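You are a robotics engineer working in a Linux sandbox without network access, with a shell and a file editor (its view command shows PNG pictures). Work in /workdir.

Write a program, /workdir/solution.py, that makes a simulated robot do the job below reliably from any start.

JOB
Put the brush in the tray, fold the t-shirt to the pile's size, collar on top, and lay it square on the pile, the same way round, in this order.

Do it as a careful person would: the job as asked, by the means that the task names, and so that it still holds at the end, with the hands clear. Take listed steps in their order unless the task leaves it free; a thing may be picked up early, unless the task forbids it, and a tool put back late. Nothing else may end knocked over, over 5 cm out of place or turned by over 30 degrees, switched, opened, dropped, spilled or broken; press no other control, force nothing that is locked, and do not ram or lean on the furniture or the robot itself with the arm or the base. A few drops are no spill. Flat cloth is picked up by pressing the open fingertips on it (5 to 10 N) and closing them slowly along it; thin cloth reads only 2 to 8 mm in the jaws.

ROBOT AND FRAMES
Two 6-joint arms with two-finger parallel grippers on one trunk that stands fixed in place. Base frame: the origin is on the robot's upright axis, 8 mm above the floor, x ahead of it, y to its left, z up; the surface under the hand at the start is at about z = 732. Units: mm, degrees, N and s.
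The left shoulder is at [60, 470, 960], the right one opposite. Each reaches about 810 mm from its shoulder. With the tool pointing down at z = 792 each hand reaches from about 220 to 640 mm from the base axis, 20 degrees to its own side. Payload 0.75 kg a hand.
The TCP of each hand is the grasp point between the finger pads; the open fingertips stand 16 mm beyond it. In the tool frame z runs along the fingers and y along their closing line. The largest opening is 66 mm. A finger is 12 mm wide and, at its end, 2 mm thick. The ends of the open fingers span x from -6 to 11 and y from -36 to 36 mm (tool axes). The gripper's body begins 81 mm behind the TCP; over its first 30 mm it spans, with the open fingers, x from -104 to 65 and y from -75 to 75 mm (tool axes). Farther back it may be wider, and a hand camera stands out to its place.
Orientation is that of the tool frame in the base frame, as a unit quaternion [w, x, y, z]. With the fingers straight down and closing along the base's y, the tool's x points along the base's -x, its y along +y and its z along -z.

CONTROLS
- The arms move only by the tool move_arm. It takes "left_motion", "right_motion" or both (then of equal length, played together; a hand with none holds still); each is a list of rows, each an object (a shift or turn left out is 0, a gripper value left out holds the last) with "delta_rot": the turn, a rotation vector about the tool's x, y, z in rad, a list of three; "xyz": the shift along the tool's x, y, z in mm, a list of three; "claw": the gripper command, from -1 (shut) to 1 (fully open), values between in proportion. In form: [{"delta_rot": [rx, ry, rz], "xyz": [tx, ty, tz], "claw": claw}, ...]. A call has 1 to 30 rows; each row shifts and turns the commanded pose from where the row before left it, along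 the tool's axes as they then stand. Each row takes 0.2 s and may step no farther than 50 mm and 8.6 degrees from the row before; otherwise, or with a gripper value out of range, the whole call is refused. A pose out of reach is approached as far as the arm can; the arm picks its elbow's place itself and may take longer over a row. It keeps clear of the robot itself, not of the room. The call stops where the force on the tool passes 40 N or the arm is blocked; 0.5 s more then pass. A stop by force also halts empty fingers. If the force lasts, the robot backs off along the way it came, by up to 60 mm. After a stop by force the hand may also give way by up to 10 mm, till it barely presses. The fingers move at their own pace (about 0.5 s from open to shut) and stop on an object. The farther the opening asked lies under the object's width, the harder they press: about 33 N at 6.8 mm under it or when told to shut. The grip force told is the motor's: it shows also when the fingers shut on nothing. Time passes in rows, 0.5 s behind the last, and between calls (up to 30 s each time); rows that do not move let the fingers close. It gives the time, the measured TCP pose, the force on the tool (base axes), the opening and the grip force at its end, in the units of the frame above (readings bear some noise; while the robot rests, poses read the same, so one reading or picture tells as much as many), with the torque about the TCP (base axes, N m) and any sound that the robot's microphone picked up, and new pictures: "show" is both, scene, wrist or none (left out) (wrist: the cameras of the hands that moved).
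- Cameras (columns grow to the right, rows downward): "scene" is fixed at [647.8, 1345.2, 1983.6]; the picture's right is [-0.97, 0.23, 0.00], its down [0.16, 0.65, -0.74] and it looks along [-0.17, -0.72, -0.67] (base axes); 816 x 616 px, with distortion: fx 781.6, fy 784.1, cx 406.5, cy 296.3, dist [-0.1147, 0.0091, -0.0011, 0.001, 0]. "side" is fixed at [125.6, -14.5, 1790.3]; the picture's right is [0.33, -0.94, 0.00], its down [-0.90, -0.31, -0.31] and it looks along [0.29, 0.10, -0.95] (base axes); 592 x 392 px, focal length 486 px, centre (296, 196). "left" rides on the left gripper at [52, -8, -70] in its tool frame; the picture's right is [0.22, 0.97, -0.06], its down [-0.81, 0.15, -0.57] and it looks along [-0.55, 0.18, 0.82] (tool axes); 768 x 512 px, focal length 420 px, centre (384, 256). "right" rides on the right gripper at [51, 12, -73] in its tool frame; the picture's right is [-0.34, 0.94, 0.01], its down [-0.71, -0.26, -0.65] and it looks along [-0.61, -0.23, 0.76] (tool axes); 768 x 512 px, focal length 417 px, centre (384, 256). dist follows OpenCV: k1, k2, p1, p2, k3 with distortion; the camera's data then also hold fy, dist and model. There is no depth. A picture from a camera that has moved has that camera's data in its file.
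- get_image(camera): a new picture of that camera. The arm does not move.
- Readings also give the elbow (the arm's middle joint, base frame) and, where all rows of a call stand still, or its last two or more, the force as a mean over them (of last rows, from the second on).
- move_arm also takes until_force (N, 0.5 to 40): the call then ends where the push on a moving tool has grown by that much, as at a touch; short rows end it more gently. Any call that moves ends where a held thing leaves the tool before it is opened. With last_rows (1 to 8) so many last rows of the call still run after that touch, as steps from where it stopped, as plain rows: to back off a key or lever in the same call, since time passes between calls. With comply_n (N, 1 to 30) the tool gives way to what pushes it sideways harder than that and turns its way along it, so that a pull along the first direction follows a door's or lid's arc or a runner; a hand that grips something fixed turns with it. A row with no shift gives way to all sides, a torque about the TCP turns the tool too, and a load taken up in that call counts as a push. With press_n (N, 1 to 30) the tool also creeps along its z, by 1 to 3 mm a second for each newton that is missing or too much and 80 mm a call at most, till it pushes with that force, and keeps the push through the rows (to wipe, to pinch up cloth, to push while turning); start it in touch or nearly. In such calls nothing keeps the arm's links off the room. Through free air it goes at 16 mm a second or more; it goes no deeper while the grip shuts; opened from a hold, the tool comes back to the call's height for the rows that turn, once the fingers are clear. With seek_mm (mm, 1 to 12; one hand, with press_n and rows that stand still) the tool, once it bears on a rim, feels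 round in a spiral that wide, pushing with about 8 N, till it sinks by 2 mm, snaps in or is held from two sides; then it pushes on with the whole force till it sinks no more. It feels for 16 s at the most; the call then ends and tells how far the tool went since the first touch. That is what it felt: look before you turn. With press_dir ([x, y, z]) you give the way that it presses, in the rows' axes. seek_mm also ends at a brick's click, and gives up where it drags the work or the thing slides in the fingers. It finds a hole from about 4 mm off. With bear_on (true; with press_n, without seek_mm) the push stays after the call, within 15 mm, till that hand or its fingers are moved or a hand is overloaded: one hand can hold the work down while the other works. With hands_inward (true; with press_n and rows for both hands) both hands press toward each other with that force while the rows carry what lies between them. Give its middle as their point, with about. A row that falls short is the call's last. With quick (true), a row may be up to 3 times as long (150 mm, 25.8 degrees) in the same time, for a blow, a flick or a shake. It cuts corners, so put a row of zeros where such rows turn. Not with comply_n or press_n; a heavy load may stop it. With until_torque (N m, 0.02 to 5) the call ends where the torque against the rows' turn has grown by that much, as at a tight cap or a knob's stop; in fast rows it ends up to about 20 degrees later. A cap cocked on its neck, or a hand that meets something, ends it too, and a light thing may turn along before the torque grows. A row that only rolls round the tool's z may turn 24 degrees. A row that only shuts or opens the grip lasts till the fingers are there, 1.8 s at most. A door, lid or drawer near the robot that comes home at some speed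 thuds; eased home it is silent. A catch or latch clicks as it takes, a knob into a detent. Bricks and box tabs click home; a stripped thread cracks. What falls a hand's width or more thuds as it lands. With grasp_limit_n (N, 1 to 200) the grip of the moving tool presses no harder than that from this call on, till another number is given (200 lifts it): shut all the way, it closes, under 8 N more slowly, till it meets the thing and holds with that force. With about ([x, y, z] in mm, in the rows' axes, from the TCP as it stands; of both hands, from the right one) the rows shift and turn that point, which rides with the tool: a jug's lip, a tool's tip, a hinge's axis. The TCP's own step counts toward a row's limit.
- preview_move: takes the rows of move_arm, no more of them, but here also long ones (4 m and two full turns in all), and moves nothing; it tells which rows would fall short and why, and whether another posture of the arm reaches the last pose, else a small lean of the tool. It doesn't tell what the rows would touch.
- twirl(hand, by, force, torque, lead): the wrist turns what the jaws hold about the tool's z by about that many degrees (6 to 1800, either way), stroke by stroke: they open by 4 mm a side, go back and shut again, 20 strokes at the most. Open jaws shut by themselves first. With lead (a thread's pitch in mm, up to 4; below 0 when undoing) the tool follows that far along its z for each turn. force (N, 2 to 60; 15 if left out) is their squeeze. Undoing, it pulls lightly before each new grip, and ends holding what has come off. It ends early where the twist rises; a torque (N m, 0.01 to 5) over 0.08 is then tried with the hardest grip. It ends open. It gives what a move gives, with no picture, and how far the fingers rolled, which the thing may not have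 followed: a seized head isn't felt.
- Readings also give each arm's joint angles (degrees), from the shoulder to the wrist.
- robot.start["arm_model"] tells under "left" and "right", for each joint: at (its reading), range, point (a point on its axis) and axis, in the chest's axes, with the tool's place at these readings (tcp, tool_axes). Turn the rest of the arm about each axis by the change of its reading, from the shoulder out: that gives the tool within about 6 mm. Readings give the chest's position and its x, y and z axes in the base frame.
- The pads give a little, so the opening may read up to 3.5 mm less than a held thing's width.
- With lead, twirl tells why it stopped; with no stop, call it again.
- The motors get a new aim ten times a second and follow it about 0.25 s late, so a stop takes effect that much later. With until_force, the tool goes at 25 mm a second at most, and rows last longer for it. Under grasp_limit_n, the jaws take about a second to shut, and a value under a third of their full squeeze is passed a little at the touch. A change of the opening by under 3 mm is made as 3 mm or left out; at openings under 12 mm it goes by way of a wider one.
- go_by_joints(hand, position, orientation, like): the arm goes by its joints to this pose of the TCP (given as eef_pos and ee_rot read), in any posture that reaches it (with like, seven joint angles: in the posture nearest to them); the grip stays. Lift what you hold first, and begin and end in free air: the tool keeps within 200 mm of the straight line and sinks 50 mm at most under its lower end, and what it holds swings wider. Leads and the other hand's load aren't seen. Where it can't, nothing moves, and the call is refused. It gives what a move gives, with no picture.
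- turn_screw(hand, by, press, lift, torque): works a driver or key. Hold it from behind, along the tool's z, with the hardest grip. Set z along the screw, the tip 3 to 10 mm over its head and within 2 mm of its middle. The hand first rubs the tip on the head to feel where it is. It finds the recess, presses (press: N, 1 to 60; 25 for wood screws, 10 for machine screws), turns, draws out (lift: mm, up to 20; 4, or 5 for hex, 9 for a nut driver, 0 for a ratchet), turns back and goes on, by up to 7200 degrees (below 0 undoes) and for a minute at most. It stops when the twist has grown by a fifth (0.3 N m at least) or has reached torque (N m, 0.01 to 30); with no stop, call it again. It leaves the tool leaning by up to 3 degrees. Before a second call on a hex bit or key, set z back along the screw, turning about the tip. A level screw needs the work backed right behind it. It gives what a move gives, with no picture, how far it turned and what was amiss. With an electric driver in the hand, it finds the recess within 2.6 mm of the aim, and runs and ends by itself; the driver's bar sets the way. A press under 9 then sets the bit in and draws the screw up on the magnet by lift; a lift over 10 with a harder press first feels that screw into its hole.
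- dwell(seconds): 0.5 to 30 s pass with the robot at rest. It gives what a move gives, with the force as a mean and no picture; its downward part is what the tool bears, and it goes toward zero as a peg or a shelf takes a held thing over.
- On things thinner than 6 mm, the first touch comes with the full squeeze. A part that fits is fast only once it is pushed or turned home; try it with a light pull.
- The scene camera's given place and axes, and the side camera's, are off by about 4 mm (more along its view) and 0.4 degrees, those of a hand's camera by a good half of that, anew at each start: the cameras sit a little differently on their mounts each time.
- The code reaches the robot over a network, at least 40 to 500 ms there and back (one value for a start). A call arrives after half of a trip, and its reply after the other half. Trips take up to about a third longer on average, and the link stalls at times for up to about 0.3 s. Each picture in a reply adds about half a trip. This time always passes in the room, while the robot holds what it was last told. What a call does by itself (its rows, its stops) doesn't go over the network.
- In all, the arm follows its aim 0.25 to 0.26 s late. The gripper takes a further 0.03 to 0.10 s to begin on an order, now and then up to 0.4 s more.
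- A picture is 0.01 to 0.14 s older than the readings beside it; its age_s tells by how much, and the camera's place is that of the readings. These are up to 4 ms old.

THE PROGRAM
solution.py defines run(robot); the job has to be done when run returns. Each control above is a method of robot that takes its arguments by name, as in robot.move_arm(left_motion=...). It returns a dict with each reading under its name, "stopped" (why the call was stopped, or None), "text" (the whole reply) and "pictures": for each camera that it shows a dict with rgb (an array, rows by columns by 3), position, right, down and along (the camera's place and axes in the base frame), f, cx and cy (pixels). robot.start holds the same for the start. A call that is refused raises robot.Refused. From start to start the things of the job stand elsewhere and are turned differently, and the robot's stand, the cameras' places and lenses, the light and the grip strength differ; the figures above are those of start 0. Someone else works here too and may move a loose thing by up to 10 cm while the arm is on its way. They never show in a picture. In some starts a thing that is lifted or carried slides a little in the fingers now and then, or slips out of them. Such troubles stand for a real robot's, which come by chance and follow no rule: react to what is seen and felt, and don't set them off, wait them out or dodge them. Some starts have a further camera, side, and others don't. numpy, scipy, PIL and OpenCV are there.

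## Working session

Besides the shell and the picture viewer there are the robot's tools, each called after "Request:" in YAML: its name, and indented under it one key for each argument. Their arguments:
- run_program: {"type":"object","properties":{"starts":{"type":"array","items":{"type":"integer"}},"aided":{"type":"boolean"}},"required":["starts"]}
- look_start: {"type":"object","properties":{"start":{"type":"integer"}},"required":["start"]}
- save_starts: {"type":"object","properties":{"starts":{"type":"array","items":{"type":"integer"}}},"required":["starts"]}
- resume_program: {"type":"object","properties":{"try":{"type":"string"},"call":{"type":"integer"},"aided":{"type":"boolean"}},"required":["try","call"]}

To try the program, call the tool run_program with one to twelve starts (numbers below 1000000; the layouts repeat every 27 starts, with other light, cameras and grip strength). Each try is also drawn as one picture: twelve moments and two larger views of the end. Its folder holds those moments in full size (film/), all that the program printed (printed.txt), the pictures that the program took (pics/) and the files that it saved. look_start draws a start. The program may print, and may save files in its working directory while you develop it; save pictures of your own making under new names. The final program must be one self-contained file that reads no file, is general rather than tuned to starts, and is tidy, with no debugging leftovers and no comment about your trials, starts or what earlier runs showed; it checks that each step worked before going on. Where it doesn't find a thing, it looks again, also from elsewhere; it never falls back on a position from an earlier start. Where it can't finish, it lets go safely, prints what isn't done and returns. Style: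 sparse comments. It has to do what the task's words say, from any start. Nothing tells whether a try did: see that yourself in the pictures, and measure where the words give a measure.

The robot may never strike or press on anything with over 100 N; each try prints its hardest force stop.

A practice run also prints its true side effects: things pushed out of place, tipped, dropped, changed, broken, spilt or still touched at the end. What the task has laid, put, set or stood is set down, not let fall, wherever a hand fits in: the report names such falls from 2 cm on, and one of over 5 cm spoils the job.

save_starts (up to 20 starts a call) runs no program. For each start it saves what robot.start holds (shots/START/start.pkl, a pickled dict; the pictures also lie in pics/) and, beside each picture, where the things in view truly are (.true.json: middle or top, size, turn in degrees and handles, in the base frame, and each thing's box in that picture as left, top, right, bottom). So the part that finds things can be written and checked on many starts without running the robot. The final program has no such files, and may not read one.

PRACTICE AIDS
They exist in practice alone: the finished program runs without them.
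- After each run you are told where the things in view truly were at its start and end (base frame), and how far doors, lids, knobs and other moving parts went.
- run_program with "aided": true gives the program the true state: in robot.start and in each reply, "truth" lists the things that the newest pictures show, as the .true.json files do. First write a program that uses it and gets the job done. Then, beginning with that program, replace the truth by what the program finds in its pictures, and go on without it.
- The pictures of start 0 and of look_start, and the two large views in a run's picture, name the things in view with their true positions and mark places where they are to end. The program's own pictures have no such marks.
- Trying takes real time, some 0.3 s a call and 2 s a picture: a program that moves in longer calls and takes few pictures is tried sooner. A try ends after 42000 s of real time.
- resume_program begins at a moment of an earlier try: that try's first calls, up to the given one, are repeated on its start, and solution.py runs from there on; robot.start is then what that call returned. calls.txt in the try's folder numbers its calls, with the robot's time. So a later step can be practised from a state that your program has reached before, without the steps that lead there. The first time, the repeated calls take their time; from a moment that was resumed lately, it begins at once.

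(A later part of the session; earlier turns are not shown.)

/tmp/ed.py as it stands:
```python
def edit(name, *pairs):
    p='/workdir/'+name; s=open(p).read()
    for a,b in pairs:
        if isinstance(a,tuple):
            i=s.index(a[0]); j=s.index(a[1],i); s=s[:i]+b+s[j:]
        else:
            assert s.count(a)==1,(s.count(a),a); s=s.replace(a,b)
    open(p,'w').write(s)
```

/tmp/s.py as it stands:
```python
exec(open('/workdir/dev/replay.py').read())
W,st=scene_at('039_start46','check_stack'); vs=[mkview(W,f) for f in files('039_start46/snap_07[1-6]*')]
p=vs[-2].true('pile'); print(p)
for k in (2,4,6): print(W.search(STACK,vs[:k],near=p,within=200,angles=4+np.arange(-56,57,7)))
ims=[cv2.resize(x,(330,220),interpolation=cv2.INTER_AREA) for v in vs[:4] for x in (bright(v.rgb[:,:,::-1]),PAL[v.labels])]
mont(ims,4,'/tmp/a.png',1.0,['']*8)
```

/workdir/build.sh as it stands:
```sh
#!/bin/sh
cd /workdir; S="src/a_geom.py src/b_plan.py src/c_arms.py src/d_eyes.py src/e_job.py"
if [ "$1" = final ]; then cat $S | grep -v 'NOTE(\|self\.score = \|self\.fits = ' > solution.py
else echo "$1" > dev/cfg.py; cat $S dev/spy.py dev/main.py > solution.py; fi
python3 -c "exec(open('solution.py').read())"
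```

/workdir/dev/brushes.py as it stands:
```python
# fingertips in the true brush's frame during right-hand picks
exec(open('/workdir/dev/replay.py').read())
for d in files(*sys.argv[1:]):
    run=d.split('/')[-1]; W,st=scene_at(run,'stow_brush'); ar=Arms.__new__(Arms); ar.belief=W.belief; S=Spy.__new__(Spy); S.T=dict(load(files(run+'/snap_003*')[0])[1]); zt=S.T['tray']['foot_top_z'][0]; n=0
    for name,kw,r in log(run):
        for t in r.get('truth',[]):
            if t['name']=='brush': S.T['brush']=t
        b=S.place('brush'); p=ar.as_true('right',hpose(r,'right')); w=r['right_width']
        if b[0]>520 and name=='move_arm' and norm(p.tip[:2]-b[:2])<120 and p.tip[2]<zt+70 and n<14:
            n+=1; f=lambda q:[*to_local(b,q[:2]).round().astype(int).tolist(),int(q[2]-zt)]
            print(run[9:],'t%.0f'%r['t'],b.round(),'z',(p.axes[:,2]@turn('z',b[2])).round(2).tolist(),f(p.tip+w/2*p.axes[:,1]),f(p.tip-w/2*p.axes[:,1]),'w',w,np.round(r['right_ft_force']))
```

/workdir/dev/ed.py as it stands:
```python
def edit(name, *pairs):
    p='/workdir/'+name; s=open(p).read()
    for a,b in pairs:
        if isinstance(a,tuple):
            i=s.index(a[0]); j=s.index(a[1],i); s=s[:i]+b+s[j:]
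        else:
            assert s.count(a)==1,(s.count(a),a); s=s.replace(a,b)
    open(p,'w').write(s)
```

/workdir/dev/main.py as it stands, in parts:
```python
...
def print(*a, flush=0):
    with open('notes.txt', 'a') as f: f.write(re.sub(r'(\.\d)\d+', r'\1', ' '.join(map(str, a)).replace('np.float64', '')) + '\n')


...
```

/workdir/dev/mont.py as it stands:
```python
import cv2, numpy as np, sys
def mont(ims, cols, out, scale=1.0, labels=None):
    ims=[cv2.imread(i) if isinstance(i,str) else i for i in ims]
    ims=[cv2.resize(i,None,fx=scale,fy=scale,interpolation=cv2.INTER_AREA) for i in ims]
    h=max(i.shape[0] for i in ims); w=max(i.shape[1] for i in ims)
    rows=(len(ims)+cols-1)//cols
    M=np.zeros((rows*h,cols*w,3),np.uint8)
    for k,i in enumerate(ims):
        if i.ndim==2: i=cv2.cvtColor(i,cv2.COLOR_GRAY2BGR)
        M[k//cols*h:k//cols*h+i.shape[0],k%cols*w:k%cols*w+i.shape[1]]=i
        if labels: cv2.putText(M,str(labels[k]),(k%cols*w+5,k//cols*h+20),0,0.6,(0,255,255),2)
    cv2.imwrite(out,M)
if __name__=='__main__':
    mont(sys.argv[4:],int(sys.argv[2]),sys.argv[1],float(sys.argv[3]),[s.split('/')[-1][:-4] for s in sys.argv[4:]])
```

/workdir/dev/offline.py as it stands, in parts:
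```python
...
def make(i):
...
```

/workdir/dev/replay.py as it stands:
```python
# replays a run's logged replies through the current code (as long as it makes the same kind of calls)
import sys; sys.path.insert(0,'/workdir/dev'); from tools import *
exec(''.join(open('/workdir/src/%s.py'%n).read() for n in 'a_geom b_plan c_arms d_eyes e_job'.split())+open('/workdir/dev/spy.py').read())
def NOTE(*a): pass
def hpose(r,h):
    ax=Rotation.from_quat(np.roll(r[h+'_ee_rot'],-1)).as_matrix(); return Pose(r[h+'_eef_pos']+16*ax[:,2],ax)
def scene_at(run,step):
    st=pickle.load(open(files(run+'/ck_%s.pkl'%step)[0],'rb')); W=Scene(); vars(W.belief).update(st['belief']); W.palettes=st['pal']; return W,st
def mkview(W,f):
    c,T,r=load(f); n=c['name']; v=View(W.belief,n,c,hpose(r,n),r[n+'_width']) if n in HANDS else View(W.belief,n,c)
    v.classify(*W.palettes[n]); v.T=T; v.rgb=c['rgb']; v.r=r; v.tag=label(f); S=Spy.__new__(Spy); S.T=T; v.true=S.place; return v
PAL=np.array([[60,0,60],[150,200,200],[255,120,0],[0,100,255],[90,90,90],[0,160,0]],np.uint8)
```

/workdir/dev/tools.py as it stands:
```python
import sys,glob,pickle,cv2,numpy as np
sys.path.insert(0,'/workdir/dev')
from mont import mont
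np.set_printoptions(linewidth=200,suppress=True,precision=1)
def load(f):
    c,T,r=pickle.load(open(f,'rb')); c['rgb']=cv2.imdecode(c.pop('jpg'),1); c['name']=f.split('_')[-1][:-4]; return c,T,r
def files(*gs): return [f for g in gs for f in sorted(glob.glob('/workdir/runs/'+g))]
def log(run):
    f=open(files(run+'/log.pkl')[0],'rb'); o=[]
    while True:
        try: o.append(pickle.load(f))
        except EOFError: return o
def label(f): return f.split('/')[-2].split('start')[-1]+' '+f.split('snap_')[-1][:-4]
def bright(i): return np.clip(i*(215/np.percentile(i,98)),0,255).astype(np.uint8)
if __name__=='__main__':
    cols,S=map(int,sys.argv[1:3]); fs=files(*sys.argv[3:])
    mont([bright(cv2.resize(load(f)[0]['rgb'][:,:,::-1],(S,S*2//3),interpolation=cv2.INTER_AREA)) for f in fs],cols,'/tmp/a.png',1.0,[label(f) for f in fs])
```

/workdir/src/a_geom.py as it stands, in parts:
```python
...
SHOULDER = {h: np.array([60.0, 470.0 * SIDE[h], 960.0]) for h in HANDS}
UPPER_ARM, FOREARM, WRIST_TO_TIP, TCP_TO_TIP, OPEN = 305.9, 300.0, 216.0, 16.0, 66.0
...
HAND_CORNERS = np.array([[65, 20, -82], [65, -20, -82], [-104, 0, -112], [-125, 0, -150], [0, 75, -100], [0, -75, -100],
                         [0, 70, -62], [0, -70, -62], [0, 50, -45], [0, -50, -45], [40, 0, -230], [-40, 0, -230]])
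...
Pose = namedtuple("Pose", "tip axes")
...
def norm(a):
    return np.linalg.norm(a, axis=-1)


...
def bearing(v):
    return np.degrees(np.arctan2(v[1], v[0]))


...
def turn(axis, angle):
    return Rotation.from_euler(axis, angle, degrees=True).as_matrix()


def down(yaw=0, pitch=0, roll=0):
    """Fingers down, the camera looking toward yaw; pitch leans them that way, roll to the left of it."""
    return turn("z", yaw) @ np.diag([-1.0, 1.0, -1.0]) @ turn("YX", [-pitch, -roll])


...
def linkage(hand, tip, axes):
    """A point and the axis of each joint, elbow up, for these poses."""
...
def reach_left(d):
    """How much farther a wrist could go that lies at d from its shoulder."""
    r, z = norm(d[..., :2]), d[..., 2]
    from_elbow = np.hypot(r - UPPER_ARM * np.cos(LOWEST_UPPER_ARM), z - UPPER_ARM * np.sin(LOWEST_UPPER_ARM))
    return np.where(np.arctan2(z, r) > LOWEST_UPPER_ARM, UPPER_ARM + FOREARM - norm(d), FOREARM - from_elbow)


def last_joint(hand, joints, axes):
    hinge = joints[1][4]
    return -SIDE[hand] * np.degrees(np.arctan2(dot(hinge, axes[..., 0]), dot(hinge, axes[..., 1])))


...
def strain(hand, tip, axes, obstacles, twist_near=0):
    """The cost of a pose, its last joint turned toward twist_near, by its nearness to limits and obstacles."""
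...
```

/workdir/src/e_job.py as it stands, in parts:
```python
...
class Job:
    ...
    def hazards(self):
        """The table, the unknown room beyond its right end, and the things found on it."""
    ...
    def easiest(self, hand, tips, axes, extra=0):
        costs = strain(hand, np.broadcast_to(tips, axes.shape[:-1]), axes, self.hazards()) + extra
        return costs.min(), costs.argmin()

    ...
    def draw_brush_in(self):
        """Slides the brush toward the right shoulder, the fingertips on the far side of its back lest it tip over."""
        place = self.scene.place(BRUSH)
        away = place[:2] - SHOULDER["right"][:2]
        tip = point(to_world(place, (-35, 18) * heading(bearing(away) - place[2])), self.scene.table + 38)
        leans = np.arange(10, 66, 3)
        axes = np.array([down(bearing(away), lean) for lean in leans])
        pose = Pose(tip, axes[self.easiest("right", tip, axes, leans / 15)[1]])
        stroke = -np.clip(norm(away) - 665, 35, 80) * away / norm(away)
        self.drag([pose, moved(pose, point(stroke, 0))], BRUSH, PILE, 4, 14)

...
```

```bash
cd /workdir && sed -i 's/and n<14/and n<60/' dev/brushes.py; python3 dev/brushes.py '054_start44' | sed -n 13,26p; python3 dev/brushes.py '054_start71' | sed -n 5,16p; python3 dev/brushes.py '054_start26' | head -8
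```

```text
44 t91 [ 676. -127.  -58.] z [0.04, 0.7, -0.72] [-10, 7, 47] [3, 7, 47] w 14.0 [-9. -5.  3.]
44 t92 [ 676. -127.  -58.] z [0.04, 0.7, -0.71] [-11, 11, 55] [3, 10, 55] w 14.0 [-12.  -9.   3.]
44 t96 [ 676. -127.  -58.] z [0.04, 0.71, -0.7] [-12, 13, 37] [2, 12, 37] w 14.0 [2. 2. 5.]
44 t99 [ 674. -128.  -58.] z [0.03, 0.73, -0.68] [-13, -16, 37] [1, -16, 37] w 14.0 [7. 4. 6.]
44 t111 [ 674. -128.  -58.] z [0.03, 0.66, -0.75] [-12, 10, 50] [2, 9, 50] w 13.8 [-2. -1.  2.]
44 t112 [ 674. -128.  -58.] z [0.03, 0.66, -0.75] [-11, 10, 53] [2, 9, 53] w 13.8 [-13.  -8.   2.]
44 t116 [ 674. -128.  -58.] z [0.03, 0.67, -0.74] [-11, 12, 36] [3, 11, 36] w 13.8 [ 2. -1.  5.]
44 t119 [ 649. -141.  -58.] z [0.03, 0.69, -0.72] [-11, 11, 37] [3, 10, 37] w 13.8 [10.  6.  4.]
44 t132 [ 645. -143.  -60.] z [-0.02, 0.4, -0.92] [-7, 15, 47] [-4, -45, 21] w 66.0 [-14.  -7.   2.]
44 t133 [ 645. -143.  -60.] z [-0.02, 0.4, -0.92] [-10, 20, 55] [-7, -40, 29] w 66.0 [-13.  -8.   2.]
44 t135 [ 645. -143.  -60.] z [-0.02, 0.4, -0.92] [-10, 27, 22] [-7, -33, -3] w 66.0 [-14.  -8.   6.]
44 t136 [ 645. -143.  -60.] z [-0.02, 0.4, -0.92] [-10, 33, 26] [-7, -28, 0] w 66.0 [-15.  -8.   3.]
44 t138 [ 648. -141.  -57.] z [-0.0, 0.41, -0.91] [-9, 23, 24] [-9, -18, 6] w 44.5 [6. 3. 5.]
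44 t139 [ 640. -145.  -57.] z [-0.01, 0.38, -0.93] [-10, 23, 37] [-9, -18, 20] w 44.5 [16. 10. -5.]
71 t34 [ 675. -127.  -58.] z [0.03, 0.69, -0.72] [-11, 5, 45] [2, 5, 45] w 13.6 [-12.  -7.   4.]
71 t35 [ 675. -127.  -58.] z [0.03, 0.7, -0.72] [-11, 13, 57] [3, 13, 57] w 13.6 [-13.  -8.   2.]
71 t37 [ 675. -127.  -58.] z [0.04, 0.72, -0.7] [-11, 12, 39] [3, 12, 39] w 13.6 [2. 0. 4.]
71 t40 [ 674. -128.  -58.] z [0.03, 0.73, -0.68] [-13, -17, 38] [1, -17, 38] w 13.6 [7. 2. 6.]
71 t49 [ 673. -129.  -58.] z [0.03, 0.66, -0.75] [-12, 9, 51] [2, 9, 51] w 14.2 [ 2. -0.  2.]
71 t50 [ 673. -129.  -58.] z [0.03, 0.66, -0.75] [-12, 10, 52] [2, 9, 52] w 14.2 [-13.  -8.   2.]
71 t52 [ 673. -129.  -58.] z [0.03, 0.68, -0.74] [-13, 12, 38] [2, 12, 38] w 14.2 [-1. -0.  6.]
71 t54 [ 648. -142.  -57.] z [0.04, 0.69, -0.72] [-12, 11, 38] [2, 10, 39] w 14.2 [11.  5.  4.]
71 t63 [ 645. -144.  -56.] z [0.07, 0.4, -0.92] [-11, 15, 45] [-7, -46, 19] w 65.9 [-12.  -7.   2.]
71 t64 [ 645. -144.  -56.] z [0.07, 0.4, -0.91] [-10, 23, 56] [-7, -38, 30] w 65.9 [-14.  -8.   0.]
71 t66 [ 645. -144.  -56.] z [0.07, 0.4, -0.91] [-10, 29, 25] [-6, -31, -1] w 65.9 [-18. -10.  10.]
71 t66 [ 645. -144.  -56.] z [0.07, 0.4, -0.91] [-9, 33, 24] [-6, -28, -1] w 65.9 [-17.  -8.   4.]
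26 t22 [ 738. -209.   64.] z [0.5, -0.44, -0.74] [-18, 4, 60] [-27, -6, 59] w 13.7 [-15.  -5.   2.]
26 t23 [ 738. -209.   64.] z [0.5, -0.45, -0.74] [-18, -2, 62] [-28, -12, 62] w 13.7 [-18.  -5.   2.]
26 t25 [ 738. -209.   64.] z [0.51, -0.46, -0.73] [-18, -4, 47] [-27, -14, 47] w 13.7 [3. 1. 2.]
26 t28 [ 698. -225.   61.] z [0.55, -0.45, -0.7] [-21, 0, 41] [-30, -10, 41] w 13.7 [9. 3. 7.]
26 t29 [ 698. -225.   61.] z [0.55, -0.45, -0.7] [-27, 6, 41] [-36, -5, 41] w 13.7 [9. 3. 8.]
26 t40 [ 694. -226.   59.] z [0.47, -0.17, -0.87] [-24, 40, 28] [-31, -26, 37] w 66.1 [-15.  -5.   4.]
26 t41 [ 694. -226.   59.] z [0.47, -0.17, -0.87] [-18, 36, 38] [-25, -29, 47] w 66.1 [-16.  -5.   2.]
26 t42 [ 694. -226.   59.] z [0.47, -0.17, -0.87] [-10, 33, 3] [-16, -32, 12] w 66.1 [-17.  -5.   5.]
```

```bash
cd /workdir && cat > /tmp/b.py <<'E'
exec(open('/workdir/dev/offline.py').read().split("if __name__")[0])
for zt in (729,749):
  for lean in (20,30,35,39,45,55,65):
    rs=np.arange(600,900); tips=np.array([SHOULDER['right']*(1,1,0)+(r,0,zt+38) for r in rs]); d=tips-WRIST_TO_TIP*down(0,lean)[:,2]-SHOULDER['right']
    print(zt,lean,rs[reach_left(d)>2].max())
E
python3 /tmp/b.py; cd dev; python3 tools.py 2 700 '054_start44/snap_01[8]*' '054_start44/snap_005*'
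```

```text
729 20 671
729 30 703
729 35 717
729 39 727
729 45 740
729 55 753
729 65 756
749 20 673
749 30 706
749 35 721
749 39 731
749 45 745
749 55 761
749 65 766
```

View /tmp/a.png

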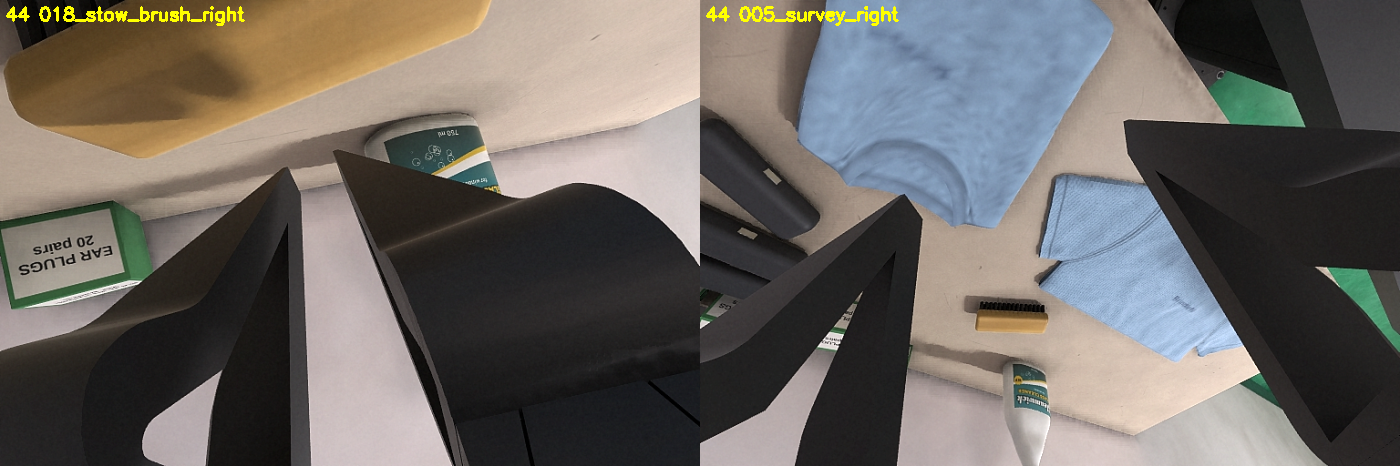

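```bash
cd /workdir && cat > /tmp/e.py <<'E'
exec(open('dev/ed.py').read())
edit('src/e_job.py',
('''        leans = np.arange(10, 66, 3)
        axes = np.array([down(bearing(away), lean) for lean in leans])
        pose = Pose(tip, axes[self.easiest("right", tip, axes, leans / 15)[1]])
''','''        # With the hand's camera on the far side, the pads stay lowest however far the hand leans.
        leans = np.array(list(itertools.product(range(10, 53, 3), (-155, 155))))
        axes = np.array([down(bearing(away), lean) @ turn("z", twist) for lean, twist in leans])
        pose = Pose(tip, axes[self.easiest("right", tip, axes, leans[:, 0] / 15)[1]])
'''))
E
python3 /tmp/e.py && ./build.sh "dict(noside='odd',stop='stow_brush')"; cat > /tmp/b.py <<'E'
exec(open('/workdir/dev/offline.py').read().split("if __name__")[0])
for i in (17,26,1,15):
    J=make(i); W=J.scene; J.obstacles={}; J.clutter&=False
    def drag(path,*a):
        p=path[0]; print(i,np.degrees(np.arccos(-p.axes[2,2])),[strain('right',q.tip,q.axes,J.hazards()) for q in path],last_joint('right',linkage('right',*p),p.axes),(p.tip+HAND_CORNERS@p.axes.T)[:,2].min()-W.table)
    J.drag=drag; J.draw_brush_in()
E
python3 /tmp/b.py
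```

```text
17 49.0 [np.float64(0.1523537156515692), np.float64(1004.6194552629781)] -154.07747089559027 40.34269761820258
26 45.99999999999999 [np.float64(0.110323873484173), np.float64(1004.7264892616636)] 147.3140076663432 47.999638183887555
1 37.000000000000014 [np.float64(0.0644293710510334), np.float64(0.22367995165801788)] -157.8117617645688 61.221697003430336
15 39.99999999999999 [np.float64(0.11741158142971601), np.float64(0.0)] 150.0776165915091 58.88931082664476
```

Request:
run_program:
  starts: [17,44,71,125,26]
  aided: true

```text
start 17: the program ran to its end; ended at 144 s after 102 calls; force stops 0; side effects: none; picture: runs/055_start17/film.png
truly, at the start (base frame, mm): brush middle [678.0, -126.0, 762.0], turned -148.0 degrees; tray top [306.0, 395.0, 748.0], turned -88.0 degrees; blue work t-shirt middle [451.0, 69.0, 748.0], its own corners (two of the hem, then the upper outer ends) [[315.0, -150.0, 746.0], [301.0, 279.0, 746.0], [406.0, 387.0, 747.0], [428.0, -251.0, 747.0]], the middle of its top edge [303.0, 64.0, 752.0], 59% lying open; tray middle [306.0, 395.0, 756.0], turned -88.0 degrees
truly, at the end (base frame, mm): brush middle [313.0, 394.0, 766.0], turned -178.0 degrees; tray top [306.0, 395.0, 748.0], turned -88.0 degrees; blue work t-shirt middle [451.0, 69.0, 748.0], its own corners (two of the hem, then the upper outer ends) [[315.0, -150.0, 746.0], [301.0, 279.0, 746.0], [406.0, 387.0, 746.0], [428.0, -251.0, 746.0]], the middle of its top edge [303.0, 64.0, 752.0], 59% lying open; tray middle [306.0, 395.0, 757.0], turned -88.0 degrees; folded blue work t-shirt middle [443.0, -417.0, 776.0], turned -78.0 degrees; folded blue work t-shirt middle [459.0, -417.0, 754.0], turned -81.0 degrees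; glasses case middle [671.0, -517.0, 762.0], turned -114.0 degrees

start 44: the program ran to its end; ended at 195 s after 115 calls; force stops 0; side effects: none; picture: runs/055_start44/film.png
truly, at the start (base frame, mm): brush middle [678.0, -126.0, 762.0], turned -148.0 degrees; tray top [306.0, 395.0, 748.0], turned -88.0 degrees; blue work t-shirt middle [451.0, 69.0, 748.0], its own corners (two of the hem, then the upper outer ends) [[315.0, -150.0, 746.0], [301.0, 279.0, 746.0], [406.0, 387.0, 747.0], [428.0, -251.0, 747.0]], the middle of its top edge [303.0, 64.0, 752.0], 59% lying open; tray middle [306.0, 395.0, 756.0], turned -88.0 degrees
truly, at the end (base frame, mm): brush middle [312.0, 394.0, 766.0], turned -178.0 degrees; tray top [306.0, 395.0, 748.0], turned -88.0 degrees; blue work t-shirt middle [451.0, 69.0, 748.0], its own corners (two of the hem, then the upper outer ends) [[315.0, -150.0, 746.0], [301.0, 279.0, 746.0], [406.0, 387.0, 747.0], [428.0, -251.0, 747.0]], the middle of its top edge [303.0, 64.0, 752.0], 59% lying open; tray middle [306.0, 395.0, 757.0], turned -88.0 degrees; folded blue work t-shirt middle [443.0, -417.0, 776.0], turned -78.0 degrees; folded blue work t-shirt middle [459.0, -417.0, 754.0], turned -81.0 degrees; glasses case middle [671.0, -517.0, 762.0], turned -114.0 degrees

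start 71: the program ran to its end; ended at 117 s after 97 calls; force stops 0; side effects: none; picture: runs/055_start71/film.png
truly, at the start (base frame, mm): brush middle [678.0, -126.0, 762.0], turned -148.0 degrees; tray top [306.0, 395.0, 748.0], turned -88.0 degrees; blue work t-shirt middle [451.0, 69.0, 748.0], its own corners (two of the hem, then the upper outer ends) [[315.0, -150.0, 746.0], [301.0, 279.0, 746.0], [406.0, 387.0, 747.0], [428.0, -251.0, 747.0]], the middle of its top edge [303.0, 64.0, 752.0], 59% lying open; tray middle [306.0, 395.0, 756.0], turned -88.0 degrees; folded blue work t-shirt middle [443.0, -417.0, 776.0], turned -78.0 degrees
truly, at the end (base frame, mm): brush middle [311.0, 392.0, 766.0], turned -178.0 degrees; tray top [306.0, 395.0, 748.0], turned -88.0 degrees; blue work t-shirt middle [451.0, 69.0, 748.0], its own corners (two of the hem, then the upper outer ends) [[315.0, -150.0, 746.0], [301.0, 279.0, 746.0], [406.0, 387.0, 746.0], [428.0, -251.0, 746.0]], the middle of its top edge [303.0, 64.0, 752.0], 59% lying open; tray middle [306.0, 395.0, 757.0], turned -88.0 degrees; folded blue work t-shirt middle [443.0, -417.0, 776.0], turned -78.0 degrees; folded blue work t-shirt middle [459.0, -417.0, 754.0], turned -81.0 degrees; glasses case middle [671.0, -517.0, 762.0], turned -114.0 degrees

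start 125: the program ran to its end; ended at 207 s after 104 calls; force stops 0; side effects: none; picture: runs/055_start125/film.png
truly, at the start (base frame, mm): brush middle [678.0, -126.0, 762.0], turned -148.0 degrees; tray top [306.0, 395.0, 748.0], turned -88.0 degrees; blue work t-shirt middle [451.0, 70.0, 748.0], its own corners (two of the hem, then the upper outer ends) [[315.0, -149.0, 746.0], [301.0, 279.0, 746.0], [406.0, 387.0, 747.0], [428.0, -250.0, 747.0]], the middle of its top edge [303.0, 65.0, 752.0], 59% lying open; tray middle [306.0, 395.0, 756.0], turned -88.0 degrees; folded blue work t-shirt middle [443.0, -417.0, 776.0], turned -78.0 degrees; folded blue work t-shirt middle [459.0, -417.0, 754.0], turned -80.0 degrees
truly, at the end (base frame, mm): brush middle [314.0, 392.0, 766.0], turned -178.0 degrees; tray top [306.0, 395.0, 748.0], turned -88.0 degrees; blue work t-shirt middle [451.0, 70.0, 748.0], its own corners (two of the hem, then the upper outer ends) [[315.0, -149.0, 746.0], [301.0, 279.0, 747.0], [406.0, 387.0, 747.0], [428.0, -250.0, 747.0]], the middle of its top edge [303.0, 65.0, 752.0], 59% lying open; tray middle [306.0, 395.0, 757.0], turned -88.0 degrees; folded blue work t-shirt middle [443.0, -417.0, 776.0], turned -78.0 degrees; folded blue work t-shirt middle [459.0, -417.0, 754.0], turned -80.0 degrees; glasses case middle [671.0, -517.0, 762.0], turned -114.0 degrees

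start 26: the program ran to its end; ended at 88 s after 74 calls; force stops 0; side effects: none; picture: runs/055_start26/film.png
truly, at the start (base frame, mm): brush middle [738.0, -209.0, 756.0], turned -26.0 degrees; tray top [270.0, 355.0, 742.0], turned -88.0 degrees; blue work t-shirt middle [414.0, 29.0, 742.0], its own corners (two of the hem, then the upper outer ends) [[276.0, -190.0, 739.0], [264.0, 239.0, 740.0], [370.0, 347.0, 741.0], [388.0, -291.0, 741.0]], the middle of its top edge [265.0, 24.0, 746.0], 59% lying open; tray middle [270.0, 355.0, 750.0], turned -88.0 degrees; folded blue work t-shirt middle [401.0, -445.0, 769.0], turned -82.0 degrees
truly, at the end (base frame, mm): brush middle [278.0, 348.0, 760.0], turned -179.0 degrees; tray top [270.0, 355.0, 742.0], turned -88.0 degrees; blue work t-shirt middle [414.0, 29.0, 742.0], its own corners (two of the hem, then the upper outer ends) [[276.0, -190.0, 739.0], [264.0, 239.0, 741.0], [370.0, 346.0, 741.0], [388.0, -291.0, 741.0]], the middle of its top edge [265.0, 24.0, 746.0], 59% lying open; tray middle [270.0, 355.0, 750.0], turned -88.0 degrees; folded blue work t-shirt middle [401.0, -445.0, 769.0], turned -82.0 degrees; folded blue work t-shirt middle [418.0, -448.0, 748.0], turned -84.0 degrees; glasses case middle [639.0, -557.0, 807.0], turned 43.0 degrees
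```

```bash
cd /workdir; for r in runs/055_*; do echo $r; cat $r/notes.txt | sed 's/zt.*b\[/b[/' | cut -c1-190; done;  python3 dev/brushes.py '055_start44' | head -20;  python3 dev/brushes.py '055_start26' | head -7
```

```text
runs/055_start125
== survey #16 t=23/28 b[-6  5  1] t[-3  0  0]
drawn   #22 t=34/37 r e[2 0 -6] F[6 3 7] w13.9 g0
brush   #28 t=46/48 right None 1011.2 b[-6 1 1] t[-3 0 0]
drawn   #35 t=64/62 r e[3 2 -5] F[7 4 6] w13.7 g0
brush   #41 t=78/74 right None 10.7 b[-4 2 1] t[-3 0 0]
drawn   #48 t=96/88 r e[3 1 -5] F[7 3 4] w13.4 g0
brush   #54 t=109/100 right None 10.7 b[-4 2 0] t[-3 0 0]
drawn   #61 t=128/114 r e[3 3 -5] F[10 6 4] w13.4 g0
brush   #67 t=140/134 right None 10.3 b[-4 2 0] t[-3 0 0]
grasp   #74 t=153/146 r e[-1 2 -5] F[-6 -3 4] w42.9 g33
brush   #84 t=169/207 right 5 5.6 b[-3 1 1] t[-3 0 0]
grasp   #91 t=186/227 l e[2 -2 1] F[3 -6 3] w41.0 g33
brush   #103 t=203/253 left 0 0.0 b[-4 0 -1] t[-3 0 0]
== stow_brush #104 t=206/254 b[-4  0 -1] t[-3  1  0]
runs/055_start17
== survey #16 t=18/23 b[-6  3  0] t[-3 -1  0]
drawn   #22 t=27/32 r e[3 1 -8] F[7 2 6] w13.5 g0
brush   #27 t=30/37 right None 1011.1 b[-5 4 0] t[-3 -1 0]
drawn   #33 t=38/44 r e[4 0 -7] F[7 5 6] w13.3 g0
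brush   #38 t=42/49 right None 1010.9 b[-5 3 0] t[-3 -1 0]
drawn   #44 t=50/56 r e[5 0 -7] F[8 4 6] w13.3 g0
brush   #50 t=62/67 right None 10.8 b[-6 4 0] t[-3 -1 0]
drawn   #57 t=77/79 r e[3 2 -7] F[10 5 4] w13.9 g0
brush   #63 t=89/101 right None 10.3 b[-5 4 0] t[-3 -1 0]
grasp   #70 t=99/113 r e[-1 -1 -6] F[-15 -8 3] w42.4 g32
brush   #81 t=114/186 right 0 5.3 b[-5 0 1] t[-3 -1 0]
grasp   #89 t=128/204 l e[1 2 -3] F[-5 7 2] w40.6 g33
brush   #101 t=142/227 left -5 0.1 b[-3 0 0] t[-3 -1 0]
== stow_brush #102 t=144/228 b[-3  0  0] t[-4  0  0]
runs/055_start26
== survey #19 t=18/27 b[-4  1  0] t[ 0 -3  0]
drawn   #28 t=32/39 r e[2 5 -4] F[11 5 6] w13.2 g0
brush   #34 t=36/44 right None 9.7 b[-1 1 0] t[0 -3 0]
grasp   #41 t=47/53 r e[0 -2 -5] F[-11 -3 2] w41.7 g33
brush   #52 t=59/96 right 30 3.6 b[0 -2 1] t[0 -3 0]
grasp   #59 t=72/110 l e[1 0 2] F[-5 7 2] w41.2 g33
brush   #73 t=86/136 left 0 0.0 b[0 -2 0] t[0 -3 0]
== stow_brush #74 t=88/137 b[ 0 -2  0] t[ 0 -1  0]
runs/055_start44
== survey #19 t=26/30 b[-6  2  1] t[-4 -1  0]
drawn   #26 t=38/41 r e[2 1 -10] F[5 3 5] w13.6 g0
brush   #32 t=42/48 right None 1011.0 b[-6 3 -1] t[-4 -1 0]
drawn   #39 t=54/57 r e[4 1 -9] F[7 4 6] w13.8 g0
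brush   #46 t=66/69 right None 18.7 b[-6 2 0] t[-4 -1 0]
drawn   #54 t=86/85 r e[3 0 -9] F[8 3 5] w13.3 g0
brush   #61 t=98/97 right None 10.6 b[-5 3 1] t[-4 -1 0]
drawn   #69 t=118/112 r e[4 0 -8] F[10 6 4] w13.3 g0
brush   #75 t=122/125 right None 10.3 b[-5 2 -1] t[-4 -1 0]
grasp   #82 t=139/138 r e[-1 0 -5] F[-2 -1 2] w44.5 g33
brush   #93 t=156/204 right 0 5.9 b[-5 0 0] t[-4 -1 0]
grasp   #100 t=173/217 l e[2 3 -1] F[-5 8 2] w40.7 g33
brush   #114 t=190/243 left -5 0.1 b[-5 1 0] t[-4 -1 0]
== stow_brush #115 t=194/244 b[-5  1  0] t[-4 -1  0]
runs/055_start71
== survey #16 t=17/23 b[-8  6  0] t[-5 -2  0]
drawn   #22 t=26/31 r e[2 -1 -8] F[7 2 6] w13.8 g0
brush   #27 t=29/36 right None 1011.0 b[-7 4 0] t[-6 -2 0]
drawn   #33 t=36/43 r e[4 -1 -7] F[7 3 6] w13.1 g0
brush   #38 t=40/47 right None 10.7 b[-6 4 1] t[-6 -2 0]
drawn   #44 t=46/54 r e[4 1 -6] F[8 4 6] w13.8 g0
brush   #49 t=50/59 right None 10.4 b[-6 4 1] t[-6 -2 0]
drawn   #55 t=57/69 r e[4 0 -6] F[10 6 5] w13.9 g0
brush   #60 t=61/82 right None 9.9 b[-5 3 0] t[-6 -2 0]
grasp   #67 t=74/97 r e[-1 -1 -6] F[-15 -9 3] w42.6 g32
brush   #77 t=87/159 right 0 5.2 b[-6 1 1] t[-6 -2 0]
grasp   #84 t=101/180 l e[1 2 -1] F[-8 12 2] w40.8 g33
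brush   #96 t=115/205 left -5 0.1 b[-6 -1 0] t[-6 -2 0]
== stow_brush #97 t=117/206 b[-6 -1  0] t[-6 -1  0]
44 t30 [ 678. -126.  -58.] z [0.02, 0.71, -0.7] [0, 8, 57] [-12, 13, 61] w 13.8 [-11.  -5.   2.]
44 t33 [ 678. -126.  -58.] z [0.02, 0.71, -0.7] [-1, 8, 38] [-13, 13, 43] w 13.8 [-12.  -6.   3.]
44 t36 [ 678. -126.  -58.] z [0.03, 0.74, -0.67] [-1, -18, 32] [-13, -14, 36] w 13.4 [9. 3. 6.]
44 t38 [ 675. -127.  -58.] z [0.03, 0.74, -0.67] [-2, -22, 31] [-14, -17, 35] w 13.6 [5. 3. 5.]
44 t46 [ 676. -127.  -58.] z [0.03, 0.7, -0.71] [2, 8, 50] [-11, 12, 54] w 14.0 [-1.  0.  3.]
44 t47 [ 676. -127.  -58.] z [0.03, 0.7, -0.72] [2, 7, 50] [-11, 12, 55] w 14.0 [-13.  -8.   3.]
44 t51 [ 676. -127.  -58.] z [0.03, 0.71, -0.71] [2, 8, 32] [-10, 13, 36] w 14.0 [1. 1. 3.]
44 t54 [ 675. -127.  -58.] z [0.03, 0.73, -0.68] [0, -20, 32] [-12, -15, 36] w 13.8 [7. 4. 6.]
44 t78 [ 675. -127.  -58.] z [0.03, 0.71, -0.71] [3, 8, 50] [-9, 12, 54] w 13.8 [0. 0. 3.]
44 t79 [ 675. -127.  -58.] z [0.03, 0.7, -0.71] [2, 8, 51] [-10, 12, 55] w 13.8 [-13.  -8.   3.]
44 t83 [ 675. -127.  -58.] z [0.03, 0.71, -0.71] [1, 8, 32] [-11, 12, 36] w 13.8 [-0.  1.  4.]
44 t86 [ 674. -128.  -58.] z [0.03, 0.72, -0.69] [0, -20, 32] [-12, -15, 36] w 13.3 [8. 3. 5.]
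44 t110 [ 672. -129.  -58.] z [0.03, 0.67, -0.74] [1, 8, 50] [-11, 13, 54] w 13.8 [ 1. -0.  4.]
44 t111 [ 672. -129.  -58.] z [0.03, 0.66, -0.75] [2, 8, 50] [-11, 13, 54] w 13.8 [-12.  -8.   3.]
44 t115 [ 672. -129.  -58.] z [0.03, 0.67, -0.74] [1, 9, 32] [-11, 14, 36] w 13.8 [2. 1. 3.]
44 t118 [ 651. -140.  -58.] z [0.03, 0.69, -0.72] [1, 5, 32] [-11, 10, 36] w 13.3 [10.  6.  4.]
44 t133 [ 648. -142.  -58.] z [-0.01, 0.39, -0.92] [-12, 16, 46] [-10, -45, 20] w 65.9 [-14.  -7.   1.]
44 t134 [ 648. -142.  -58.] z [-0.02, 0.4, -0.92] [-12, 21, 56] [-10, -39, 29] w 65.9 [-14.  -8.   2.]
44 t136 [ 648. -142.  -58.] z [-0.01, 0.4, -0.92] [-11, 28, 21] [-9, -33, -4] w 66.0 [-15.  -8.   4.]
44 t137 [ 648. -142.  -58.] z [-0.01, 0.4, -0.92] [-11, 33, 26] [-9, -27, 0] w 65.9 [-16.  -8.   2.]
26 t26 [ 738. -209.   64.] z [0.5, -0.45, -0.74] [-26, -8, 60] [-21, 4, 56] w 13.7 [-16.  -5.   2.]
26 t27 [ 738. -209.   64.] z [0.5, -0.45, -0.74] [-26, -13, 64] [-21, -1, 60] w 13.7 [-17.  -5.   3.]
26 t28 [ 738. -209.   64.] z [0.51, -0.45, -0.73] [-26, -14, 47] [-21, -1, 43] w 13.7 [-2. -1.  3.]
26 t31 [ 698. -224.   63.] z [0.53, -0.47, -0.7] [-29, -10, 41] [-24, 1, 37] w 13.2 [11.  4.  6.]
26 t32 [ 698. -224.   63.] z [0.53, -0.47, -0.7] [-35, -4, 41] [-30, 8, 37] w 13.2 [11.  5.  6.]
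26 t42 [ 693. -226.   62.] z [0.47, -0.17, -0.87] [-22, 40, 29] [-29, -25, 37] w 66.1 [-13.  -4.   3.]
26 t43 [ 693. -226.   62.] z [0.47, -0.17, -0.87] [-16, 35, 37] [-24, -30, 46] w 66.1 [-16.  -6.   3.]
```

```bash
cd /workdir && cat > /tmp/e.py <<'E'
exec(open('dev/ed.py').read())
edit('src/e_job.py',
('''        # With the hand's camera on the far side, the pads stay lowest however far the hand leans.
        leans = np.array(list(itertools.product(range(10, 53, 3), (-155, 155))))
        axes = np.array([down(bearing(away), lean) @ turn("z", twist) for lean, twist in leans])
        pose = Pose(tip, axes[self.easiest("right", tip, axes, leans[:, 0] / 15)[1]])
''','''        pose = Pose(tip, down(bearing(away), 35))
'''),("np.clip(norm(away) - 665, 35, 80)","np.clip(norm(away) - 660, 40, 80)"))
E
python3 /tmp/e.py && ./build.sh "dict(noside='odd',stop='stow_brush')"
```

```text
(no output)
```

Request:
run_program:
  starts: [17,44,71,125,26]
  aided: true

```text
start 17: the program ran to its end; ended at 85 s after 64 calls; force stops 0; side effects: none; picture: runs/056_start17/film.png
truly, at the start (base frame, mm): brush middle [678.0, -126.0, 762.0], turned -148.0 degrees; tray top [306.0, 395.0, 748.0], turned -88.0 degrees; blue work t-shirt middle [451.0, 69.0, 748.0], its own corners (two of the hem, then the upper outer ends) [[315.0, -150.0, 746.0], [301.0, 279.0, 746.0], [406.0, 387.0, 747.0], [428.0, -251.0, 747.0]], the middle of its top edge [303.0, 64.0, 752.0], 59% lying open; tray middle [306.0, 395.0, 756.0], turned -88.0 degrees
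truly, at the end (base frame, mm): brush middle [312.0, 395.0, 766.0], turned -178.0 degrees; tray top [306.0, 395.0, 748.0], turned -88.0 degrees; blue work t-shirt middle [451.0, 69.0, 748.0], its own corners (two of the hem, then the upper outer ends) [[315.0, -150.0, 746.0], [301.0, 279.0, 746.0], [406.0, 387.0, 746.0], [428.0, -251.0, 746.0]], the middle of its top edge [303.0, 64.0, 752.0], 59% lying open; tray middle [306.0, 395.0, 757.0], turned -88.0 degrees; folded blue work t-shirt middle [443.0, -417.0, 776.0], turned -78.0 degrees; folded blue work t-shirt middle [459.0, -417.0, 754.0], turned -81.0 degrees; glasses case middle [671.0, -517.0, 762.0], turned -114.0 degrees

start 44: the program ran to its end; ended at 142 s after 88 calls; force stops 0; side effects: none; picture: runs/056_start44/film.png
truly, at the start (base frame, mm): brush middle [678.0, -126.0, 762.0], turned -148.0 degrees; tray top [306.0, 395.0, 748.0], turned -88.0 degrees; blue work t-shirt middle [451.0, 69.0, 748.0], its own corners (two of the hem, then the upper outer ends) [[315.0, -150.0, 746.0], [301.0, 279.0, 746.0], [406.0, 387.0, 747.0], [428.0, -251.0, 747.0]], the middle of its top edge [303.0, 64.0, 752.0], 59% lying open; tray middle [306.0, 395.0, 756.0], turned -88.0 degrees
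truly, at the end (base frame, mm): brush middle [310.0, 394.0, 766.0], turned -178.0 degrees; tray top [306.0, 395.0, 748.0], turned -88.0 degrees; blue work t-shirt middle [451.0, 69.0, 748.0], its own corners (two of the hem, then the upper outer ends) [[315.0, -150.0, 746.0], [301.0, 279.0, 746.0], [406.0, 387.0, 747.0], [428.0, -251.0, 747.0]], the middle of its top edge [303.0, 64.0, 752.0], 59% lying open; tray middle [306.0, 395.0, 757.0], turned -88.0 degrees; folded blue work t-shirt middle [443.0, -417.0, 776.0], turned -78.0 degrees; folded blue work t-shirt middle [459.0, -417.0, 754.0], turned -81.0 degrees; glasses case middle [671.0, -517.0, 762.0], turned -114.0 degrees

start 71: the program ran to its end; ended at 81 s after 65 calls; force stops 0; side effects: none; picture: runs/056_start71/film.png
truly, at the start (base frame, mm): brush middle [678.0, -126.0, 762.0], turned -148.0 degrees; tray top [306.0, 395.0, 748.0], turned -88.0 degrees; blue work t-shirt middle [451.0, 69.0, 748.0], its own corners (two of the hem, then the upper outer ends) [[315.0, -150.0, 746.0], [301.0, 279.0, 746.0], [406.0, 387.0, 747.0], [428.0, -251.0, 747.0]], the middle of its top edge [303.0, 64.0, 752.0], 59% lying open; tray middle [306.0, 395.0, 756.0], turned -88.0 degrees; folded blue work t-shirt middle [443.0, -417.0, 776.0], turned -78.0 degrees
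truly, at the end (base frame, mm): brush middle [312.0, 393.0, 766.0], turned -178.0 degrees; tray top [306.0, 395.0, 748.0], turned -88.0 degrees; blue work t-shirt middle [451.0, 69.0, 748.0], its own corners (two of the hem, then the upper outer ends) [[315.0, -150.0, 746.0], [301.0, 279.0, 746.0], [406.0, 387.0, 746.0], [428.0, -251.0, 746.0]], the middle of its top edge [303.0, 64.0, 752.0], 59% lying open; tray middle [306.0, 395.0, 757.0], turned -88.0 degrees; folded blue work t-shirt middle [443.0, -417.0, 776.0], turned -78.0 degrees; folded blue work t-shirt middle [459.0, -417.0, 754.0], turned -81.0 degrees; glasses case middle [671.0, -517.0, 762.0], turned -114.0 degrees

start 125: the program ran to its end; ended at 107 s after 64 calls; force stops 0; side effects: none; picture: runs/056_start125/film.png
truly, at the start (base frame, mm): brush middle [678.0, -126.0, 762.0], turned -148.0 degrees; tray top [306.0, 395.0, 748.0], turned -88.0 degrees; blue work t-shirt middle [451.0, 70.0, 748.0], its own corners (two of the hem, then the upper outer ends) [[315.0, -149.0, 746.0], [301.0, 279.0, 746.0], [406.0, 387.0, 747.0], [428.0, -250.0, 747.0]], the middle of its top edge [303.0, 65.0, 752.0], 59% lying open; tray middle [306.0, 395.0, 756.0], turned -88.0 degrees; folded blue work t-shirt middle [443.0, -417.0, 776.0], turned -78.0 degrees; folded blue work t-shirt middle [459.0, -417.0, 754.0], turned -80.0 degrees
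truly, at the end (base frame, mm): brush middle [314.0, 392.0, 766.0], turned 2.0 degrees; tray top [306.0, 395.0, 748.0], turned -88.0 degrees; blue work t-shirt middle [451.0, 70.0, 748.0], its own corners (two of the hem, then the upper outer ends) [[315.0, -149.0, 746.0], [301.0, 279.0, 747.0], [406.0, 387.0, 747.0], [428.0, -250.0, 747.0]], the middle of its top edge [303.0, 65.0, 752.0], 59% lying open; tray middle [306.0, 395.0, 757.0], turned -88.0 degrees; folded blue work t-shirt middle [443.0, -417.0, 776.0], turned -78.0 degrees; folded blue work t-shirt middle [459.0, -417.0, 754.0], turned -80.0 degrees; glasses case middle [671.0, -517.0, 762.0], turned -114.0 degrees

start 26: the program ran to its end; ended at 85 s after 73 calls; force stops 0; side effects: none; picture: runs/056_start26/film.png
truly, at the start (base frame, mm): brush middle [738.0, -209.0, 756.0], turned -26.0 degrees; tray top [270.0, 355.0, 742.0], turned -88.0 degrees; blue work t-shirt middle [414.0, 29.0, 742.0], its own corners (two of the hem, then the upper outer ends) [[276.0, -190.0, 739.0], [264.0, 239.0, 740.0], [370.0, 347.0, 741.0], [388.0, -291.0, 741.0]], the middle of its top edge [265.0, 24.0, 746.0], 59% lying open; tray middle [270.0, 355.0, 750.0], turned -88.0 degrees; folded blue work t-shirt middle [401.0, -445.0, 769.0], turned -82.0 degrees
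truly, at the end (base frame, mm): brush middle [277.0, 348.0, 760.0], turned -178.0 degrees; tray top [270.0, 355.0, 742.0], turned -88.0 degrees; blue work t-shirt middle [414.0, 29.0, 742.0], its own corners (two of the hem, then the upper outer ends) [[276.0, -190.0, 739.0], [264.0, 239.0, 741.0], [370.0, 346.0, 741.0], [388.0, -291.0, 741.0]], the middle of its top edge [265.0, 24.0, 746.0], 59% lying open; tray middle [270.0, 355.0, 750.0], turned -88.0 degrees; folded blue work t-shirt middle [401.0, -445.0, 769.0], turned -82.0 degrees; folded blue work t-shirt middle [418.0, -448.0, 748.0], turned -84.0 degrees; glasses case middle [639.0, -557.0, 807.0], turned 43.0 degrees
```

```bash
cd /workdir && for r in runs/056_*; do echo $r; cat $r/notes.txt | sed 's/zt.*b\[/b[/' | cut -c1-190; done
```

```text
runs/056_start125
== survey #16 t=23/26 b[-6  6  1] t[-3  0  0]
drawn   #22 t=34/41 r e[3 0 -4] F[11 6 6] w14.2 g0
brush   #27 t=41/58 right None 1011.2 b[-3 -2 0] t[-3 0 0]
grasp   #34 t=56/71 r e[1 -1 -5] F[8 4 4] w43.2 g33
brush   #44 t=70/128 right 0 5.2 b[-2 2 0] t[-3 0 0]
grasp   #51 t=87/147 l e[3 -1 2] F[-1 1 2] w41.0 g33
brush   #63 t=104/176 left 0 0.0 b[-4 0 0] t[-3 1 0]
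== stow_brush #64 t=107/177 b[-4  0  0] t[-3  1  0]
runs/056_start17
== survey #16 t=18/22 b[-6  3  0] t[-3 -1  0]
drawn   #22 t=27/40 r e[3 2 -6] F[12 6 7] w13.8 g0
brush   #27 t=32/58 right None 1011.1 b[-5 3 0] t[-3 -1 0]
grasp   #34 t=41/72 r e[1 0 -6] F[-2 -1 1] w43.8 g33
brush   #44 t=55/148 right 0 4.2 b[-5 -1 1] t[-3 -1 0]
grasp   #51 t=68/160 l e[2 3 -1] F[-7 7 3] w40.6 g33
brush   #63 t=83/185 left -5 0.1 b[-3 -1 0] t[-3 -1 0]
== stow_brush #64 t=85/187 b[-3 -1  0] t[-3  0  0]
runs/056_start26
== survey #19 t=18/26 b[-4  1  1] t[ 0 -3  0]
drawn   #27 t=28/37 r e[1 6 -3] F[12 6 4] w13.7 g0
brush   #33 t=33/44 right None 9.7 b[-2 0 1] t[0 -3 0]
grasp   #40 t=44/52 r e[-1 -1 -6] F[-12 -3 2] w41.4 g33
brush   #51 t=56/86 right 30 3.0 b[0 -2 1] t[0 -3 0]
grasp   #58 t=69/99 l e[1 0 1] F[-4 7 3] w41.2 g33
brush   #72 t=83/127 left 0 0.0 b[0 -2 -1] t[0 -3 0]
== stow_brush #73 t=85/128 b[ 0 -2 -1] t[ 0 -1  0]
runs/056_start44
== survey #19 t=26/30 b[-6  2  1] t[-4 -1  0]
drawn   #26 t=37/47 r e[2 2 -7] F[12 7 5] w13.8 g0
brush   #32 t=44/58 right None 1011.0 b[-5 2 0] t[-4 -1 0]
grasp   #39 t=56/68 r e[-2 -1 -5] F[-15 -8 2] w44.5 g33
   ! 41 grasp ['stopped in row 1 (right hand): the held thing left the tool; the commanded pose is now the measured one']
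brush   #47 t=69/91 right 0 5.0 b[-6 2 0] t[-4 -1 0]
grasp   #54 t=86/103 r e[0 0 -4] F[-3 -2 4] w44.5 g33
brush   #65 t=102/176 right 0 8.1 b[-6 -1 0] t[-4 -1 0]
grasp   #73 t=121/191 l e[0 2 -5] F[0 1 1] w40.7 g33
brush   #87 t=138/216 left -5 0.1 b[-5 0 0] t[-4 -1 0]
== stow_brush #88 t=142/217 b[-5  0  0] t[-5 -1  0]
runs/056_start71
== survey #16 t=16/22 b[-6  3  0] t[-6 -1  0]
drawn   #23 t=25/31 r e[3 1 -5] F[11 6 5] w13.9 g0
brush   #28 t=31/43 right None 1011.1 b[-5 2 0] t[-6 -1 0]
grasp   #35 t=39/53 r e[-2 -1 -6] F[-6 -4 2] w42.6 g33
brush   #45 t=52/93 right 0 5.4 b[-5 0 1] t[-6 -1 0]
grasp   #52 t=66/108 l e[3 2 -1] F[-5 7 2] w40.6 g33
brush   #64 t=79/135 left -5 0.1 b[-6 0 0] t[-6 -1 0]
== stow_brush #65 t=81/136 b[-6  0  0] t[-6  0  0]
```

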